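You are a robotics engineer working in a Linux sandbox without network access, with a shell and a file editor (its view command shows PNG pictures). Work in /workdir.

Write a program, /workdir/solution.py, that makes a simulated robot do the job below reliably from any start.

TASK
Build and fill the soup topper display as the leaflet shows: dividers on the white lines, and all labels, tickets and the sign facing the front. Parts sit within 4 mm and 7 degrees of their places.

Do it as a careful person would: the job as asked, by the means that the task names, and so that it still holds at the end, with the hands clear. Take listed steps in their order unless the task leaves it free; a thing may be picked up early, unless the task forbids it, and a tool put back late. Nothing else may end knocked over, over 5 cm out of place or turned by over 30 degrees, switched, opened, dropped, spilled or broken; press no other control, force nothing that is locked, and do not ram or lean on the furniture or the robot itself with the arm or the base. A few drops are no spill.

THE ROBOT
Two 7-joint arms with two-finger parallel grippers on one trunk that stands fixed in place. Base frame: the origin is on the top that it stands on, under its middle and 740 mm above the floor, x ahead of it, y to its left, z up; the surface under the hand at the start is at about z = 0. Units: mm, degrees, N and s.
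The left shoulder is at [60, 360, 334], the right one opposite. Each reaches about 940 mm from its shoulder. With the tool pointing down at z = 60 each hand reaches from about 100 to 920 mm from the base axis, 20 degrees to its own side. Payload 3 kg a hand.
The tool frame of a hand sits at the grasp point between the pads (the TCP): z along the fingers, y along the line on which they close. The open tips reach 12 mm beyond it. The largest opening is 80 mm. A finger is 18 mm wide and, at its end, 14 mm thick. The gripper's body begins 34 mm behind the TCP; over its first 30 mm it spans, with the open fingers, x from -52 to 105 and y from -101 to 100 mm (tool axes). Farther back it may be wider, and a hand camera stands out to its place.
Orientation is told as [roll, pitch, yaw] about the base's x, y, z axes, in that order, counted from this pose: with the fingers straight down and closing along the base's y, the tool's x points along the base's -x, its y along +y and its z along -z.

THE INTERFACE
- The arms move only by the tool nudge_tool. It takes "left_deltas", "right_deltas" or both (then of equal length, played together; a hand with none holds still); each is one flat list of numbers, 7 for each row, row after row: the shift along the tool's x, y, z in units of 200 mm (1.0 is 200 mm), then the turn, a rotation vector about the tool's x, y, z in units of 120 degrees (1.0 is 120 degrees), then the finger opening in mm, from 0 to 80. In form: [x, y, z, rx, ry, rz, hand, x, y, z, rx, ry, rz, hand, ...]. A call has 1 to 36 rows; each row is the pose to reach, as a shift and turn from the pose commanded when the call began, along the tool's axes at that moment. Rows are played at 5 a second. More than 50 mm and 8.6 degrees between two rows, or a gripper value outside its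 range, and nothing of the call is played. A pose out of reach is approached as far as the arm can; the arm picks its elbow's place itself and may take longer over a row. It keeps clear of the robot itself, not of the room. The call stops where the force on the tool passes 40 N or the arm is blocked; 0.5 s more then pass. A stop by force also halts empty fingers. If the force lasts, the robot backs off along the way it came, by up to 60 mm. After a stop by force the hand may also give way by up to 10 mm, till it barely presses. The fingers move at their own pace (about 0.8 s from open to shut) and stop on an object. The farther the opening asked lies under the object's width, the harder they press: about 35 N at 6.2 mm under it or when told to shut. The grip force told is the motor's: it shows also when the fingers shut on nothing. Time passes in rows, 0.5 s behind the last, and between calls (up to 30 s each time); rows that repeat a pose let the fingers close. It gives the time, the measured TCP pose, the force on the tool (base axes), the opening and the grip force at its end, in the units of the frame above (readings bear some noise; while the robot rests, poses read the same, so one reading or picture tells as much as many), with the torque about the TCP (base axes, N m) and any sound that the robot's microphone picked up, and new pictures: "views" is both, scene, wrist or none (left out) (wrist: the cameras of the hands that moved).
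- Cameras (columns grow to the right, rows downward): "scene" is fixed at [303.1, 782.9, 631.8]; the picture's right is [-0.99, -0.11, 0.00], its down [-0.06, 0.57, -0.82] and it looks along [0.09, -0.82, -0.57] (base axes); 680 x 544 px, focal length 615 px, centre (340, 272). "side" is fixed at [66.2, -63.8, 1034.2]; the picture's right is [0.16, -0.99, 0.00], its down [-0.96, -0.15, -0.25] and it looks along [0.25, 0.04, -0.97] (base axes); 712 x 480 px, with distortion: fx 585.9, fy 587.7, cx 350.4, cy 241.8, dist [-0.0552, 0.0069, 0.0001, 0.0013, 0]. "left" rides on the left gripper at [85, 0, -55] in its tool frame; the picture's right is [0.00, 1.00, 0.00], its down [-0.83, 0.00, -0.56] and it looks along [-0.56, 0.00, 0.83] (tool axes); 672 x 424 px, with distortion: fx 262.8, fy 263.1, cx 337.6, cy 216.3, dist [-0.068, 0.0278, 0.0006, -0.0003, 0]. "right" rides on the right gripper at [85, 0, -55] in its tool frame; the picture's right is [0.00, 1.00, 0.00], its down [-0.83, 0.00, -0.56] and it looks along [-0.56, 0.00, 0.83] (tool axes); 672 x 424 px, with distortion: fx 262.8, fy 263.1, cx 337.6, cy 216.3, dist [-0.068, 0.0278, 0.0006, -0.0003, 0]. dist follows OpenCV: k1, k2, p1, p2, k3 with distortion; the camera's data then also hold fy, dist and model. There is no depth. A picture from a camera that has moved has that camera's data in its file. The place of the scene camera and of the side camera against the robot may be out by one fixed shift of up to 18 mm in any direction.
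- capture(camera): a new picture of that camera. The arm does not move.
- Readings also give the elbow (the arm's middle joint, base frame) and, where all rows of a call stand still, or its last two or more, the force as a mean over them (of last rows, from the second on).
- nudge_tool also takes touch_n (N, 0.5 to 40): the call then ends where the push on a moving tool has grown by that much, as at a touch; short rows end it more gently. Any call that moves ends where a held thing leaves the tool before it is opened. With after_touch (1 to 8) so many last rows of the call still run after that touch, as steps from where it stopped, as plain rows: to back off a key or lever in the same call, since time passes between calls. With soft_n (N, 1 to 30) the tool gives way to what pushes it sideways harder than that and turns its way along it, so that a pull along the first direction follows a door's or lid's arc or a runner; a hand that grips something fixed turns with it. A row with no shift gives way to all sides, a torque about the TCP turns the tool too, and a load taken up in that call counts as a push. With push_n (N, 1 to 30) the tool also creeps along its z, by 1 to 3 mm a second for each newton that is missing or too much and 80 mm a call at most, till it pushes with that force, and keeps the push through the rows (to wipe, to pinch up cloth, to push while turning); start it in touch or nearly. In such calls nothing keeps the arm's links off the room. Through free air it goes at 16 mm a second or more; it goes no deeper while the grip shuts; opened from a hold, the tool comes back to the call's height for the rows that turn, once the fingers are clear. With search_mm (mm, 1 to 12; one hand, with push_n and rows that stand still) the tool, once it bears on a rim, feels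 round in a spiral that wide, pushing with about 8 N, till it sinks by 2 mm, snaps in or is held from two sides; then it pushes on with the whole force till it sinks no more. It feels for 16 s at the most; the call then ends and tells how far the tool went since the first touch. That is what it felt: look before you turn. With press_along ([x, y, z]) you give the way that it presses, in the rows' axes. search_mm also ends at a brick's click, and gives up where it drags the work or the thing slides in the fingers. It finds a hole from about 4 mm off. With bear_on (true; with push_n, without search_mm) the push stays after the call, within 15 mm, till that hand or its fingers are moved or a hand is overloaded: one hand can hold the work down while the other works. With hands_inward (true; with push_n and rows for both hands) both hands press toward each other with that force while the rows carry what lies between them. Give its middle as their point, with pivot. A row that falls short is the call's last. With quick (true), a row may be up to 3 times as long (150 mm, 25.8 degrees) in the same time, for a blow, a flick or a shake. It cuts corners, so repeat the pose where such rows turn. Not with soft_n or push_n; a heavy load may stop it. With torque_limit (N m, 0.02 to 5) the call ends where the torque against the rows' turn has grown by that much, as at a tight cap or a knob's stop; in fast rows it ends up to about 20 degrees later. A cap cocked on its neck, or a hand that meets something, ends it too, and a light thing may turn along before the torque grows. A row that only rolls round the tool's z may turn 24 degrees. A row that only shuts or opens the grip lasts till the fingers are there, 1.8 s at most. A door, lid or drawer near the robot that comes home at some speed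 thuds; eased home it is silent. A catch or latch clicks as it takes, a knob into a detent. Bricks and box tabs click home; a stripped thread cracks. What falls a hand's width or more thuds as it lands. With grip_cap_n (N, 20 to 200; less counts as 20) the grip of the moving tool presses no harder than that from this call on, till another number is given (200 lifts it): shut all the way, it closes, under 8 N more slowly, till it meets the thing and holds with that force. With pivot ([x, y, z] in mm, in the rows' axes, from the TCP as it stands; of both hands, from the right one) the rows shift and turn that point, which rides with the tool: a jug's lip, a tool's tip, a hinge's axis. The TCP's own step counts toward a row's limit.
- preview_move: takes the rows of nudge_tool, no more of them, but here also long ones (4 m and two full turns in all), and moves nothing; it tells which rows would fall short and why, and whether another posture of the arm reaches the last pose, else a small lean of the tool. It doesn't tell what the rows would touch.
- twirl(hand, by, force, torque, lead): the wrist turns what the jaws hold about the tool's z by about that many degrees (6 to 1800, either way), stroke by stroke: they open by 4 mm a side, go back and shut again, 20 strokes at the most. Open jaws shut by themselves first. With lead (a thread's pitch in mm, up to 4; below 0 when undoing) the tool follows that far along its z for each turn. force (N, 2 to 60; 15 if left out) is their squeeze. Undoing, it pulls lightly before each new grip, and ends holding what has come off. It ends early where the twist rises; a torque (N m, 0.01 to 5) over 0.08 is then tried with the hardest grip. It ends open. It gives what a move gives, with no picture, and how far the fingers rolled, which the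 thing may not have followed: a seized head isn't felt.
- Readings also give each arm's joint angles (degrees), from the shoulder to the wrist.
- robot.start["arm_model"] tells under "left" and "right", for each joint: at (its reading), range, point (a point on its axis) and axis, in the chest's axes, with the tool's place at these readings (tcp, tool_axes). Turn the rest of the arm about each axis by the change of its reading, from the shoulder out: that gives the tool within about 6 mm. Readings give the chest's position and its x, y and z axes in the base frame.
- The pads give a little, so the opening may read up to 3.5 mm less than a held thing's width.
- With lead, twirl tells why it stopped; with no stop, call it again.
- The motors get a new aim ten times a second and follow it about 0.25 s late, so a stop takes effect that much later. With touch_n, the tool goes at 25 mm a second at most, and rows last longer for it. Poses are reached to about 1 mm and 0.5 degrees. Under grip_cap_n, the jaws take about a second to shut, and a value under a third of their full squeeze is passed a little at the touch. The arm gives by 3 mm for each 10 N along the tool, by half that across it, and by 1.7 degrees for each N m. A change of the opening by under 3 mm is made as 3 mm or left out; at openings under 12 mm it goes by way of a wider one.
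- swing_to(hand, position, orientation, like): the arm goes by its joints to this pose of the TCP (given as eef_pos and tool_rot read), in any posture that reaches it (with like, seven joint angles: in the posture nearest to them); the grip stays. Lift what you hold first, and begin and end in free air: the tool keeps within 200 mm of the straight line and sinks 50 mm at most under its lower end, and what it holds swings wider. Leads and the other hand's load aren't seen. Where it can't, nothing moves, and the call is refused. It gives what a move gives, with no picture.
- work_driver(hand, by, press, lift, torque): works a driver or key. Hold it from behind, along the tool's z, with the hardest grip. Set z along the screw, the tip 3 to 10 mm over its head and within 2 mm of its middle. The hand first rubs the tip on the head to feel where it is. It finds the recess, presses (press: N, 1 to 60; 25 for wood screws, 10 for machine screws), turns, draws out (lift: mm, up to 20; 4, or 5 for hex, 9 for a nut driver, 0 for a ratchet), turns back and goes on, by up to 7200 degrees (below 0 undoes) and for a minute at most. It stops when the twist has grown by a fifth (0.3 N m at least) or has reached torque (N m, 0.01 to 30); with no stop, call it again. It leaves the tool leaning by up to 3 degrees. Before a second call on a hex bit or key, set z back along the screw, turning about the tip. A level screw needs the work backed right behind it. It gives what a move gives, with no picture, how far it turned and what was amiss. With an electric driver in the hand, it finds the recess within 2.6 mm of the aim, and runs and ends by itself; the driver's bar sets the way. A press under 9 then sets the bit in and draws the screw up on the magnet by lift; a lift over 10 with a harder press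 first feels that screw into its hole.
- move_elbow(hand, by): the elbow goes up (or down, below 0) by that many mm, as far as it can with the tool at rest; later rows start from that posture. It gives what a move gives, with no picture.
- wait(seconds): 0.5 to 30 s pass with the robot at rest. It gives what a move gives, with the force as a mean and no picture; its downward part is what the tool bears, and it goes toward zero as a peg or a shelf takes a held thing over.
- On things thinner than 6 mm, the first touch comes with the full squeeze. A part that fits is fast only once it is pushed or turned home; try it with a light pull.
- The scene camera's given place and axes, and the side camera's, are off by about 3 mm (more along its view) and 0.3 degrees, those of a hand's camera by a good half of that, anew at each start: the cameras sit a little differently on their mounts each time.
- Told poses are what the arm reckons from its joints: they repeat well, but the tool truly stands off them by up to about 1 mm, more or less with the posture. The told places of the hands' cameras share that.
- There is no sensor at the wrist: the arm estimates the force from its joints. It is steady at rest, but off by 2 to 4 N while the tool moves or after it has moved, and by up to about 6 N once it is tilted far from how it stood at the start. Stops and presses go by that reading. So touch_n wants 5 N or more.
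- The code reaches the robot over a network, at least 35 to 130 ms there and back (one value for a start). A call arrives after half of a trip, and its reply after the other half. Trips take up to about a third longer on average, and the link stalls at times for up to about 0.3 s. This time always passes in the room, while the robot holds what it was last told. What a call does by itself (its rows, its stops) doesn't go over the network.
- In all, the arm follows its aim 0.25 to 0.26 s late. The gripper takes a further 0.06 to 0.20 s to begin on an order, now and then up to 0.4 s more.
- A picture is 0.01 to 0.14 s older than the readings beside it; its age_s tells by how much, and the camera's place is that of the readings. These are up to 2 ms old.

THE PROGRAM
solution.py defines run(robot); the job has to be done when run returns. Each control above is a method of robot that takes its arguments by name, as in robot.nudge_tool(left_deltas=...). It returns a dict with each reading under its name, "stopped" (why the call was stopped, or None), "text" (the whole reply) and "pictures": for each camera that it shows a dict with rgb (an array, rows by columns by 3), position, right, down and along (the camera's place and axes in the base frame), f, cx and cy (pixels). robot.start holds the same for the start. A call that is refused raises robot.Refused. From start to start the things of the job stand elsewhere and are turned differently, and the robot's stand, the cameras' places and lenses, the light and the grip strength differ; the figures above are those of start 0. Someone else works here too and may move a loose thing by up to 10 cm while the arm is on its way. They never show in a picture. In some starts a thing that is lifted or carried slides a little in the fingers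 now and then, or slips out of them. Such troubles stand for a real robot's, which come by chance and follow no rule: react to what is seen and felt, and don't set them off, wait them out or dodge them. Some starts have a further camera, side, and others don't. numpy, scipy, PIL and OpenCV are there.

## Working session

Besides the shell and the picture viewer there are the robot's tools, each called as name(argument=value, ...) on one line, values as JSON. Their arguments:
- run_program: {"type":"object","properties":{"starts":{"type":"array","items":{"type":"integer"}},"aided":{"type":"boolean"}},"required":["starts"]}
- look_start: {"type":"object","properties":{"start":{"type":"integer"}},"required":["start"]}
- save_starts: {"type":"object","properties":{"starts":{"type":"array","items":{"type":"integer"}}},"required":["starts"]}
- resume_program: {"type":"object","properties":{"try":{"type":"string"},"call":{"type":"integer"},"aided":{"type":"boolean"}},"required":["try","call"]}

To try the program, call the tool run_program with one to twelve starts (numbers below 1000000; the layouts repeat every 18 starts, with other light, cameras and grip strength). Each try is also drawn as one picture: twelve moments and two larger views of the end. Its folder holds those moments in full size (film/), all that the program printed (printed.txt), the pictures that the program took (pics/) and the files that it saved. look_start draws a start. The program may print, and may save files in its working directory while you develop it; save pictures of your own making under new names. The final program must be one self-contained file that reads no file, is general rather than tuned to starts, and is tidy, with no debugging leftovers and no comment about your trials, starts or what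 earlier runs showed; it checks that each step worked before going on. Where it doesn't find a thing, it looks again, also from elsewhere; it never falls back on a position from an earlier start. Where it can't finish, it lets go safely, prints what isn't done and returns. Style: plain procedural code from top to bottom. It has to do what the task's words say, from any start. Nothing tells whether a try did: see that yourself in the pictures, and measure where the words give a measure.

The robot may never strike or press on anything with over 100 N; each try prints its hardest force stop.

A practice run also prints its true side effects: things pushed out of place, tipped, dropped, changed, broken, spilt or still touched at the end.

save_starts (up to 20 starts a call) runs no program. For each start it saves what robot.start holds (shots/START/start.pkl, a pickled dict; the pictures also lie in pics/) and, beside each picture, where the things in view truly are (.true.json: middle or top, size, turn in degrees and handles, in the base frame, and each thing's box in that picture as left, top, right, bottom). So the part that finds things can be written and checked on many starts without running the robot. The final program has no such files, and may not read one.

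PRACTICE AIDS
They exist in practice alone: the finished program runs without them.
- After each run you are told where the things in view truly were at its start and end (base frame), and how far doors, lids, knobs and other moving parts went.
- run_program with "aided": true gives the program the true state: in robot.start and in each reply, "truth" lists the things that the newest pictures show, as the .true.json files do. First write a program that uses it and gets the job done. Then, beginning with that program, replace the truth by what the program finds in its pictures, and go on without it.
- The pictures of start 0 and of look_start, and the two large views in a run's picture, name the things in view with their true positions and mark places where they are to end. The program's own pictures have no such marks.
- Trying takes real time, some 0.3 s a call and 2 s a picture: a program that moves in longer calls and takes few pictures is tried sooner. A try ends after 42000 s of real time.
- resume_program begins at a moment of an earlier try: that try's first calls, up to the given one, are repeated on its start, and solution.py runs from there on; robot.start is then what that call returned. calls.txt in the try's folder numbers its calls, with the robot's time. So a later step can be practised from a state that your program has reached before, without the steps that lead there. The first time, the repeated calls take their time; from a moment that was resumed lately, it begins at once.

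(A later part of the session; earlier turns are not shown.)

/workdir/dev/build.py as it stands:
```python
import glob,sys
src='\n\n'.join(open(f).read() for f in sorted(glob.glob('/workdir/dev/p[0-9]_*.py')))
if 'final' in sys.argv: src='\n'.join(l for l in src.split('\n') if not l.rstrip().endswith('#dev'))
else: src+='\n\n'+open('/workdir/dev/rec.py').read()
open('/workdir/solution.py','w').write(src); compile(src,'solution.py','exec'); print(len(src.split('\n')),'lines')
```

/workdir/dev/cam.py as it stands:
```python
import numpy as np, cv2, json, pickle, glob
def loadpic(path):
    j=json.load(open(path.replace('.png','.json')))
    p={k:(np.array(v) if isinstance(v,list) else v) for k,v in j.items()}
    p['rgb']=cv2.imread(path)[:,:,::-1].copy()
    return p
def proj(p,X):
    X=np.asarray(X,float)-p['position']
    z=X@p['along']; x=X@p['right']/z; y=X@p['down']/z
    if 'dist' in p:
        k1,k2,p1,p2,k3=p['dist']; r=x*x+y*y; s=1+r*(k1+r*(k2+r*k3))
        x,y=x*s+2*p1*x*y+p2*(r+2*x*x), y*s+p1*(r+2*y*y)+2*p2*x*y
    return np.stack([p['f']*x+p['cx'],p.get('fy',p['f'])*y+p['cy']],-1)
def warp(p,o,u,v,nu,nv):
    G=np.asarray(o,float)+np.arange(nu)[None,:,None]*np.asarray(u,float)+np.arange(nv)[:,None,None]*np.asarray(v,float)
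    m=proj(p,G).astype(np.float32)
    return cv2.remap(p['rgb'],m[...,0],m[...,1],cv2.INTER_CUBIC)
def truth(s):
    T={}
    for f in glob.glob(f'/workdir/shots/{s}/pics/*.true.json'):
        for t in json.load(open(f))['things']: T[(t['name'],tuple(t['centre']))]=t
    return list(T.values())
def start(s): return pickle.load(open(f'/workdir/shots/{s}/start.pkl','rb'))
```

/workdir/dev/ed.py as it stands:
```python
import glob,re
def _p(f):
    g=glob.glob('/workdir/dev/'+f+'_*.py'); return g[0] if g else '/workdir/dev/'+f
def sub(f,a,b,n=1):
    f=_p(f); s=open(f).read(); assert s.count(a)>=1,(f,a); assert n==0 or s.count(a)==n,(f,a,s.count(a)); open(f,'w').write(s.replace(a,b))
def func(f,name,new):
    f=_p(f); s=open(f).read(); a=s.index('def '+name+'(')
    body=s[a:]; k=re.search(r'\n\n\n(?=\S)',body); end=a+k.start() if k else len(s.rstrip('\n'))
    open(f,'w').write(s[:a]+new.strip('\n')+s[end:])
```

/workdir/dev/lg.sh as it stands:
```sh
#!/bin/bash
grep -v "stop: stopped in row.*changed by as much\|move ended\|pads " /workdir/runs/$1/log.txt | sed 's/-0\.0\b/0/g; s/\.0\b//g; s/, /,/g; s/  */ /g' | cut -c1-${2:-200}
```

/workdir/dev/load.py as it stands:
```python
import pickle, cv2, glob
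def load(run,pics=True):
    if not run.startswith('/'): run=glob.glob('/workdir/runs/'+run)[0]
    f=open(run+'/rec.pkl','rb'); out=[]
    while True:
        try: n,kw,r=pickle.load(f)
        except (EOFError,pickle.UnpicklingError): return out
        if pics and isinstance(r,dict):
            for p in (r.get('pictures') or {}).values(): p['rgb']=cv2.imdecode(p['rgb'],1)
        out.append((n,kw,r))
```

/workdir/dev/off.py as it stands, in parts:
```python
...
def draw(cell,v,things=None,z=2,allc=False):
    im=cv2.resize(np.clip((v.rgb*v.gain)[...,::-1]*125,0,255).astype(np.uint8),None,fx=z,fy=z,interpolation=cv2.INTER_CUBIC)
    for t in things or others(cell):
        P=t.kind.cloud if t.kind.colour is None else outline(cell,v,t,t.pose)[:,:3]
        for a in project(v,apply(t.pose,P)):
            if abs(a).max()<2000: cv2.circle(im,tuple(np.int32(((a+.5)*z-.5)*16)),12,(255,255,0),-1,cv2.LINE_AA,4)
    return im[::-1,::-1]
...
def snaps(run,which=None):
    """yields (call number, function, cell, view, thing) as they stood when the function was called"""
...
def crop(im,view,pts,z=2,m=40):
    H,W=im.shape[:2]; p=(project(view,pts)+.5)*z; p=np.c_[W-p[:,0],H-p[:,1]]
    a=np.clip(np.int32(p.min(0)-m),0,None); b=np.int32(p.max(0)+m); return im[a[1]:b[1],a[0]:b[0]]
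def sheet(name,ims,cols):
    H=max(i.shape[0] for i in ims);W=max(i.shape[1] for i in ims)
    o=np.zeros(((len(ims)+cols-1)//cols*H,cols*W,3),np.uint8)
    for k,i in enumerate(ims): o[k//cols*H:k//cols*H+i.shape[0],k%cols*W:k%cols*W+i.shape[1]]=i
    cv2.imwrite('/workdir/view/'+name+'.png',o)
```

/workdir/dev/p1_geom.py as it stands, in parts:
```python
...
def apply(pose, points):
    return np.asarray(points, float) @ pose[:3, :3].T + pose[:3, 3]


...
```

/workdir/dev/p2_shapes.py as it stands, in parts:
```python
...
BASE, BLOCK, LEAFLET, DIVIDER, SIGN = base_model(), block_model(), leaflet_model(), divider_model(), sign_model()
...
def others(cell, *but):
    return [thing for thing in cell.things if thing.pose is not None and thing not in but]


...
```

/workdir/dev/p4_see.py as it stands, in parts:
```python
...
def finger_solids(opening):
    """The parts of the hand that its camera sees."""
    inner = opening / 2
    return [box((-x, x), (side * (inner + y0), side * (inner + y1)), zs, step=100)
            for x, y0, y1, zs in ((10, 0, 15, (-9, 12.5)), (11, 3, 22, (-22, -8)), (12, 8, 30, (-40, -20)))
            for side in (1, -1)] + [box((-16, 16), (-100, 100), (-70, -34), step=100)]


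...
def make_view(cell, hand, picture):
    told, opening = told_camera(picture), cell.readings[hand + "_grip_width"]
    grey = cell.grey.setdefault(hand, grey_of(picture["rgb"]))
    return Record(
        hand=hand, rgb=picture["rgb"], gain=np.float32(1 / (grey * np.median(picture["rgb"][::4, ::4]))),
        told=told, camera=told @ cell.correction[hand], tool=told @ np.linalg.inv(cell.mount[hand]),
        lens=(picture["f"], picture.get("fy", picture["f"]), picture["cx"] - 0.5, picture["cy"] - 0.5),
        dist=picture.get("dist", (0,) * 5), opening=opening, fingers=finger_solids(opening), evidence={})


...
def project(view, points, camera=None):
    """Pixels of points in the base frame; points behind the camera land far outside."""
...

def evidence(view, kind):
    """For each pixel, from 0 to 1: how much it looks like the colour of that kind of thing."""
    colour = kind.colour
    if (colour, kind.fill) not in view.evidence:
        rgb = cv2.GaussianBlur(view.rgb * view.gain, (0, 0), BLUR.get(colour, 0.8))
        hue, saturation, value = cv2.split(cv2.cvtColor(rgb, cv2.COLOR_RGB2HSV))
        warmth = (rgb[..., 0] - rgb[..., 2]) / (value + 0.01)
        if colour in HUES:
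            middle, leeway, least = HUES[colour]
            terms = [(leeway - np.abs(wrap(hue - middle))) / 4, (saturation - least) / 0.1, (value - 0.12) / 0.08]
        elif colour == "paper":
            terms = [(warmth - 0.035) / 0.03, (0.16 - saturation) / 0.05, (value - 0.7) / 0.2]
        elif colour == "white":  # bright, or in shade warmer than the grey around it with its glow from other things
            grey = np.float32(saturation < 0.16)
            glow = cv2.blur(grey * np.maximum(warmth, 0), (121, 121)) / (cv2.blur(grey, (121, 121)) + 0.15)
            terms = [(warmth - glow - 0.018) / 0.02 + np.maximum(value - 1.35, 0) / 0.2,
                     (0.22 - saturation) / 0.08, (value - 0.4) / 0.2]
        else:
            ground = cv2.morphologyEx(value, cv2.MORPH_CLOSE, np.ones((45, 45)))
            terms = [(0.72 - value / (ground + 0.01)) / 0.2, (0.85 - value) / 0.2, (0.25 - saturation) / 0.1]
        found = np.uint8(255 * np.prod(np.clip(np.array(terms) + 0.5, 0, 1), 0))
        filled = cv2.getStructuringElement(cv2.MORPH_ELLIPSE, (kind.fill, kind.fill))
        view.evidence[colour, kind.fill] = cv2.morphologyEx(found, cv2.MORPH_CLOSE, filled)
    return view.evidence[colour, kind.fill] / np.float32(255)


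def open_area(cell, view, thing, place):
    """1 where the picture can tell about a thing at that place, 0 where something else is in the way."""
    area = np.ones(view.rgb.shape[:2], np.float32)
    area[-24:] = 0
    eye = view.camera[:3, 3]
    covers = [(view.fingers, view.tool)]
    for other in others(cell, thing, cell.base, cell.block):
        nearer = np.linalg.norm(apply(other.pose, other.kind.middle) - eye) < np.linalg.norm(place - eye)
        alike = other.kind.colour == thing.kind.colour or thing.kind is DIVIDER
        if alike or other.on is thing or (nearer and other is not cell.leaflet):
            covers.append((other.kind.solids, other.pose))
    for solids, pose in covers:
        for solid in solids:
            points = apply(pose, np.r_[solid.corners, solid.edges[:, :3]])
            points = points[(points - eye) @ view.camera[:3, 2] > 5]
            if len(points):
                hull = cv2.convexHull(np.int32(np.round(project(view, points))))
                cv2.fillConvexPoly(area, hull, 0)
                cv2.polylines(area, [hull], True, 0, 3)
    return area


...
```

```bash
cd /workdir && dev/lg.sh 031_start8 190 | awk -F'[][]' '($2>=56 && $2<=290)' | grep -v "preview\|unwound\|REFUSED\|cannot follow\| base \| block " | awk '/might be/{if(c[$1]++>2)next}1' | head -50
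```

```text
[56] stop: stopped in row 6 (right hand): the held thing left the tool; the commanded pose is now the measured one
[56] text: heard: thud
[56] SLIP divider [337.8,231.4,175.3] 0
[56] SETBACK the divider left the fingers
[71] might be [336.6,251,19.3] up [0,0.1,1] support 0.43 match 0.67 3417 print 0.000 sunk 4 score 0.97 ERR [-1.4,-11,-1.7] -0.7 tilt 6.5/119
[71] might be [336.6,251,19.3] up [0,-0.1,1] support 0.43 match 0.67 3416 print 0.000 sunk 4 score 0.96 ERR [-1.4,-11,-1.7] -0.8 tilt 6.3/119
[71] might be [336.7,251.5,43.8] up [0,0.3,1] support 0.37 match 0.60 4251 print 0.000 sunk 0 score 0.98 ERR [-1.3,-10.5,22.8] -0.6 tilt 17.6/119
[71] refound divider [336.7,251.5,43.8] up [0,-0.3,1] None ERR [-1.3,-10.5,22.8] -0.6 tilt 17.6/119
[71] STAND UP divider
[71] try divider right [294.7,265.3,54.9,-17.6,0,-13.7] [277.1,216.3,41.8,0,0.4,-13.5] width 4 cost 36.6 room 4.9
[76] divider [336.3,245.4,25.7] -13.1 support 0.41 match 0.39 938 ERR [-0.4,-10.8,22.8] -0.1 tilt 18.3/119
[79] gripped 0 25 [-0.1,-0.2,0]
[81] SETBACK the fingers missed the divider
[102] might be [337.4,247.9,21.1] up [0,-0.1,1] support 0.43 match 0.53 3849 print 0.000 sunk 4 score 0.84 ERR [-0.6,-14.1,0.1] -0.8 tilt 6.6/119
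[102] might be [337.4,247.9,21.1] up [0,0.1,1] support 0.43 match 0.53 3849 print 0.000 sunk 4 score 0.84 ERR [-0.6,-14.1,0.1] -0.8 tilt 6.6/119
[102] might be [337.1,252.8,43.7] up [0,-0.4,0.9] support 0.38 match 0.46 4771 print 0.000 sunk 0 score 0.85 ERR [-0.9,-9.2,22.7] -0.5 tilt 21.6/119
[154] might be [161.3,646.6,145.4] up [0.5,0.8,-0.2] support 0.17 match 0.85 16646 print 0.000 sunk 0 score 0.27 ERR [-185.7,316.6,116.4] -83.9 tilt 102.2/0
[154] might be [161.1,646.6,145.4] up [-0.5,-0.8,-0.2] support 0.16 match 0.85 16613 print 0.000 sunk 0 score 0.26 ERR [-185.9,316.6,116.4] -84.3 tilt 102/0
[154] might be [161.3,646.7,145.4] up [0.5,-0.8,0.2] support 0.17 match 0.85 16644 print 0.000 sunk 0 score 0.28 ERR [-185.7,316.7,116.4] -83.8 tilt 78/0
[154] SETBACK the divider is not to be seen
[155] SWUNG left [-35,-8,3,150,-8,48,-206] [1,-12,5,130,1,61,5]
[169] might be [488.7,441.9,88.5] up [0.7,0.2,0.7] support 0.09 match 0.52 1031 print 0.000 sunk 0 score -0.13 ERR [141.7,111.9,59.5] 27.5 tilt 45.4/0
[169] might be [488.7,441.8,88.5] up [-0.7,-0.2,0.7] support 0.09 match 0.52 1029 print 0.000 sunk 0 score -0.13 ERR [141.7,111.8,59.5] 27.3 tilt 45.4/0
[169] might be [488.7,441.8,88.5] up [0.7,-0.2,-0.7] support 0.09 match 0.52 1029 print 0.000 sunk 0 score -0.16 ERR [141.7,111.8,59.5] 27.3 tilt 134.6/0
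[217] might be [162.1,648.2,148.6] up [0.5,0.9,-0.1] support 0.17 match 0.86 16068 print 0.000 sunk 0 score 0.28 ERR [-184.9,318.2,119.6] -79.9 tilt 97.2/0
[217] might be [162.1,648.2,148.6] up [-0.5,-0.9,-0.1] support 0.17 match 0.86 16070 print 0.000 sunk 0 score 0.28 ERR [-184.9,318.2,119.6] -79.9 tilt 97.2/0
[217] might be [162.1,648.2,148.6] up [0.5,-0.9,0.1] support 0.17 match 0.86 16066 print 0.000 sunk 0 score 0.28 ERR [-184.9,318.2,119.6] -79.9 tilt 82.8/0
[217] SETBACK the divider is not to be seen
[233] might be [338,262,18.6] up [-0.1,0.8,-0.6] support 0.74 match 0.38 7456 print 0.000 sunk 4 score 0.95 ERR [0,0,-2.4] -0.5 tilt 123.9/119
[233] might be [338,262,18.6] up [0.1,-0.8,-0.6] support 0.74 match 0.38 7459 print 0.000 sunk 4 score 0.95 ERR [0,0,-2.4] -0.5 tilt 123.9/119
[233] might be [338,262,18.6] up [-0.1,-0.8,0.6] support 0.74 match 0.38 7459 print 0.000 sunk 4 score 0.97 ERR [0,0,-2.4] -0.5 tilt 56.1/119
[233] refound divider [338,261.9,18.7] up [0.1,-0.8,-0.6] None ERR [0,-0.1,-2.3] -0.4 tilt 124.2/119
[233] STAND UP divider
[239] DRAG divider right [338,261.9,37.9,0,0,0] [238,88.7,37.9,0,0,0]
[242] dragged [241,91.1,12.2,0.4,-0.2,0.2] [3.5,5.5,7.7]
[260] might be [315.4,209.7,28.6] up [0,0.1,1] support 0.34 match 0.70 5753 print 0.000 sunk 3 score 1.04 ERR [-2.6,-16.3,3.6] 75.6 tilt 6.6/90
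[260] might be [315.4,209.7,28.6] up [0,-0.1,1] support 0.34 match 0.70 5724 print 0.000 sunk 3 score 1.04 ERR [-2.6,-16.3,3.6] 75.6 tilt 6.6/90
[260] might be [319.4,225.2,26.3] up [0,1,0] support 0.92 match 1.00 10831 print 0.000 sunk 0 score 1.92 ERR [1.4,-0.8,1.3] 76.6 tilt 88.2/90
[279] might be [319,202.2,49] up [0,0,1] support 0.27 match 0.49 6612 print 0.000 sunk 0 score 0.65 ERR [1,-23.8,24] 76.3 tilt 0.2/90
[279] might be [319.2,202.1,49] up [0,0,1] support 0.26 match 0.49 6612 print 0.000 sunk 0 score 0.64 ERR [1.2,-23.9,24] 76.2 tilt 0.1/90
[279] might be [322,237.9,26.8] up [0,-0.1,1] support 0.30 match 0.78 5653 print 0.000 sunk 4 score 0.95 ERR [4,11.9,1.8] 76.9 tilt 5.4/90
[279] refound divider [318.9,225.6,26.6] up [0,-1,0] None ERR [0.9,-0.4,1.6] 76.8 tilt 89.8/90
[287] STAND UP divider
[287] try divider right [274,235.3,38.1,0,0,-12.2] [274,235.3,188.1,0,0,-12.2] width 38 cost 89.3 room 10.9
```

```bash
cd /workdir/dev && cat t57.py | head -30; ls lost | wc -l; cat lost.py | head -20; cat > t74.py <<'E'
from off import *
for n,name,cell,view,thing in snaps('031_start8','find_anyhow'):
    ims=[]; pts=np.array([[338,262,20.]])
    for v in cell.views:
        ims.append(crop(draw(cell,v,[cell.block],3),v,pts,3,170))
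    for v in cell.views:
        e=np.uint8(255*evidence(v,DIVIDER)*(0.4+0.6*open_area(cell,v,thing,pts[0]))); e=cv2.resize(np.dstack([e]*3),None,fx=3,fy=3)[::-1,::-1]; ims.append(crop(e,v,pts,3,170))
    sheet('a',ims,len(cell.views)); break
E
python3 t74.py
```

```text
from lost import *
import off,collections
A=sys.argv[1:]; tags=[a for a in A if ':' in a]; kinds=[a for a in A if a.isalpha() and a not in('v','d')]; half=[int(a) for a in A if a.isdigit()]
for a in A:
    if '=' in a: k,x=a.split('='); off.P[k]=eval(x)
S=collections.defaultdict(lambda:[0,0]); ims=[]; T=0; bad=[]
for tag,cell,V,t,reg,tr in cases(lambda o:(not tags or o['tag'] in tags) and (not kinds or o['name'].split()[-1] in kinds) and (not half or o['n']%2==half[0])):
    off.VERB='v' in A; t0=time.time(); p=find_anyhow(cell,V,t,reg); T+=time.time()-t0; off.VERB=False; kind=t.name.split()[-1]; ok=False
    if p is not None:
        e=apply(p,t.kind.middle)-tr['centre']; tilt=np.degrees(np.arccos(np.clip(p[2,2],-1,1))); dt=abs(tilt-tr['tilt'])
        if kind=='divider': dt=min(dt,abs(180-tilt-tr['tilt']))
        ok=np.linalg.norm(e)<4.5 and dt<8 and (tr['tilt']>10 or kind=='divider' or abs(wrap(yaw(p)-tr['yaw']-90))<20)
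    S[kind][0]+=ok; S[kind][1]+=1
    if not ok: bad.append('%s %s %s'%(tag,t.name[:9],'none' if p is None else '%s %d/%d y%d'%(np.int32(np.round(e)),tilt,tr['tilt'],wrap(yaw(p)-tr['yaw']-90))))
    if 'd' in A and (tags or not ok):
        t.pose=p if p is not None else frame((0,0,-900)); r=max(t.kind.size)*.6; z=2 if r>40 else 3
        for w in (V+V)[:4]:
            im=crop(draw(cell,w,[t],z),w,tr['centre']+grid((-r,r),(-r,r),(-r*.7,r*.7)),z,20)
            if not im.size: im=np.zeros((9,9,3),np.uint8)
            s=min(1,200/im.shape[0],260/im.shape[1]); ims.append(cv2.resize(im,None,fx=s,fy=s,interpolation=cv2.INTER_AREA))
print(A,' '.join('%s %d/%d'%(k,*x) for k,x in sorted(S.items())),'%ds'%T); print('; '.join(bad))
if ims: sheet('a',ims[:24],4)
44
# data set of searches for lost things: python3 lost.py -> lost/*.pkl ; cases()
from off import *
import pickle,glob,os
os.makedirs('/workdir/dev/lost',exist_ok=True)
def collect():
    for f in sorted(glob.glob('/workdir/runs/*/rec.pkl')):
        run=f.split('/')[-2]; dst='/workdir/dev/lost/'+run+'.pkl'
        if os.path.exists(dst) or run<'014': continue
        out=[]
        try:
            for n,_,cell,v,t in snaps(run,'find_anyhow'):
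                w=t.name.split(); T=[x for x in cell.robot.truth or [] if w[0] in x['name'] and w[-1] in x['name']]
                known=[apply(o.pose,o.kind.middle) for o in others(cell,t) if o.name==t.name]
                T=[x for x in T if all(np.linalg.norm(k-x['centre'])>12 for k in known)]
                reg=cell.args[0][0]; T=[x for x in T if reg[0][0]<x['centre'][0]<reg[0][1] and reg[1][0]<x['centre'][1]<reg[1][1]]
                if not T: continue
                mid=np.mean(reg,1); tr=min(T,key=lambda x:np.linalg.norm(x['centre'][:2]-mid))
                if any(o['name']==t.name and np.linalg.norm(np.subtract(o['truth']['centre'],tr['centre']))<3 and np.linalg.norm(np.mean(o['region'],1)-mid)<50 for o in out): continue
                ix=lambda a:None if a is None else [o is a for o in cell.things].index(True)
                out.append(dict(run=run,n=n,name=t.name,truth=tr,region=reg,k=ix(t),bench=cell.bench_middle,things=[(o.name,o.pose,ix(o.on),o.place,o.last_pose) for o in cell.things],
```

View /workdir/view/a.png

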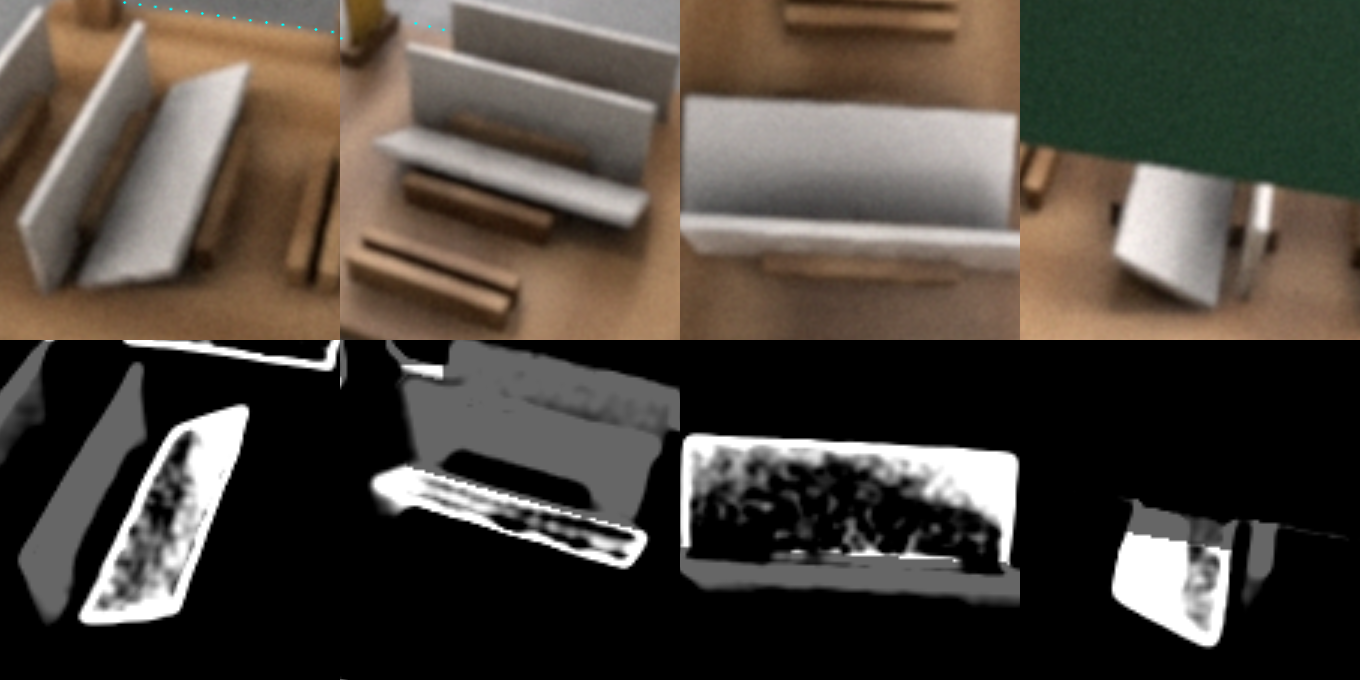

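```bash
cd /workdir/dev && sed -n 21,50p lost.py | cut -c1-260; export OMP_NUM_THREADS=1; python3 lost.py | tail -3; (timeout 500 python3 t57.py divider 0 & timeout 500 python3 t57.py divider 1; wait)
```

```text
                    views=[{**{k:x for k,x in vars(w).items() if k!='fingers'},'rgb':cv2.imencode('.png',w.rgb)[1]} for w in cell.views]))
        except Exception as e: print(run,repr(e)[:80])
        pickle.dump(out,open(dst,'wb'))
        if out: print(run,len(out),end='; ')
def cases(pick=lambda o:True):
    for f in sorted(glob.glob('/workdir/dev/lost/*.pkl')):
      for o in pickle.load(open(f,'rb')):
        o['tag']='%s:%d'%(o['run'].replace('_start','_'),o['n'])
        if not pick(o): continue
        cell=Record(things=[new_thing(t[0],KINDS[t[0]],t[1]) for t in o['things']],robot=Record(truth=[o['truth']]),bench_middle=o['bench']); cell.base,cell.block,cell.leaflet=cell.things[:3]
        for th,t in zip(cell.things,o['things']): th.on,th.place,th.last_pose=None if t[2] is None else cell.things[t[2]],t[3],t[4]
        V=[Record(**v) for v in o['views']]
        for v in V: v.fingers=finger_solids(v.opening); v.rgb=cv2.imdecode(v.rgb,-1); v.evidence={}
        yield o['tag'],cell,V,cell.things[o['k']],o['region'],o['truth']
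if __name__=='__main__': collect()
030_start12 1; 030_start16 8; 030_start5 5; 031_start1 2; 031_start10 4; 031_start12 7; 031_start8 10; ['divider', '0'] divider 16/16 102s

['divider', '1'] divider 22/23 155s
031_8:71 divider [ -1 -11  23] 17/119 y0
```

```bash
cd /workdir/dev && python3 - <<'E'
from ed import *
sub('p4','''fingers=finger_solids(opening), evidence={})''','''fingers=finger_solids(opening),
        block=cell.block.pose, evidence={})''')
sub('p4','''def evidence(view, kind):''','''def silhouette(view, covers):
    """1 where the picture shows one of the covers, each of which is a list of solids and their pose."""
    area, eye = np.zeros(view.rgb.shape[:2], np.float32), view.camera[:3, 3]
    for solids, pose in covers:
        for solid in solids:
            points = apply(pose, np.r_[solid.corners, solid.edges[:, :3]])
            points = points[(points - eye) @ view.camera[:3, 2] > 5]
            if len(points):
                hull = cv2.convexHull(np.int32(np.round(project(view, points))))
                cv2.fillConvexPoly(area, hull, 1)
                cv2.polylines(area, [hull], True, 1, 3)
    return area


def evidence(view, kind):''')
func('p4','open_area','''
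def open_area(cell, view, thing, place):
    """1 where the picture can tell about a thing at that place, 0 where something else is in the way."""
    eye, covers = view.camera[:3, 3], [(view.fingers, view.tool)]
    for other in others(cell, thing, cell.base, cell.block):
        nearer = np.linalg.norm(apply(other.pose, other.kind.middle) - eye) < np.linalg.norm(place - eye)
        alike = other.kind.colour == thing.kind.colour or thing.kind is DIVIDER
        if alike or other.on is thing or (nearer and other is not cell.leaflet):
            covers.append((other.kind.solids, other.pose))
    area = 1 - silhouette(view, covers)
    area[-24:] = 0
    return area
''')
sub('p4','''        elif colour == "white":  # bright, or in shade warmer than the grey around it with its glow from other things
''','''        elif colour == "white":  # bright, or in shade warmer than the grey around it, or before the wooden block
''')
sub('p4','''            terms = [(warmth - glow - 0.018) / 0.02 + np.maximum(value - 1.35, 0) / 0.2,
''','''            wood = silhouette(view, [] if view.block is None else [(BLOCK.solids[:1], view.block)])
            wood = cv2.erode(wood, np.ones((11, 11)))
            terms = [(warmth - glow - 0.018) / 0.02 + np.maximum(value - 1.35, 0) / 0.2 + 3 * wood,
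''')
sub('lost.py',"v.evidence={}","v.evidence={}; v.block=cell.block.pose")
E
export OMP_NUM_THREADS=1; (timeout 500 python3 t57.py divider 0 & timeout 500 python3 t57.py divider 1; wait)
```

```text
['divider', '0'] divider 16/16 128s

['divider', '1'] divider 23/23 190s
```

```bash
cd /workdir && awk 'length>120 && !/#dev$/ {print FILENAME":"FNR}' dev/p[0-9]_*.py; python3 dev/build.py && cp solution.py dev/old/v032.py; tail -3 runs/029_start49/calls.txt | cut -c1-200; grep -c "left the tool" runs/029_start49/calls.txt; ls runs/029_start49; cd dev; OMP_NUM_THREADS=1 python3 dry.py 0 4 | cut -c1-200
```

```text
2608 lines
511 772.7 s capture
512 773.8 s preview_move
513 778.2 s nudge_tool
0
calls.txt
film
film.png
log.txt
pics
printed.txt
rec.pkl
solution.py
0 Rdiv/0 Rdiv/0 Rdiv/0 Ldiv/0 Ryel/0 Rgre/0 Rred/0 Rher/0 Rher/0 Lcro/0 Lcro/0 Lchi/0 Rchi/0 Rsig/0 21s
   (no truth for crouton carton )
4 Rdiv/10 Rdiv/0 Rdiv/0 Rdiv/0 SLIDEr[60, 0]/11 Ryel/-10 Rgre/0 Rchi>aside/0 Rred/0 SLIDEr[-60, 0]/11 Rher/0 Rher/0 Rcro/0 Lcro/0 Lchi/0 Lchi/0 Lsig/0 26s
```

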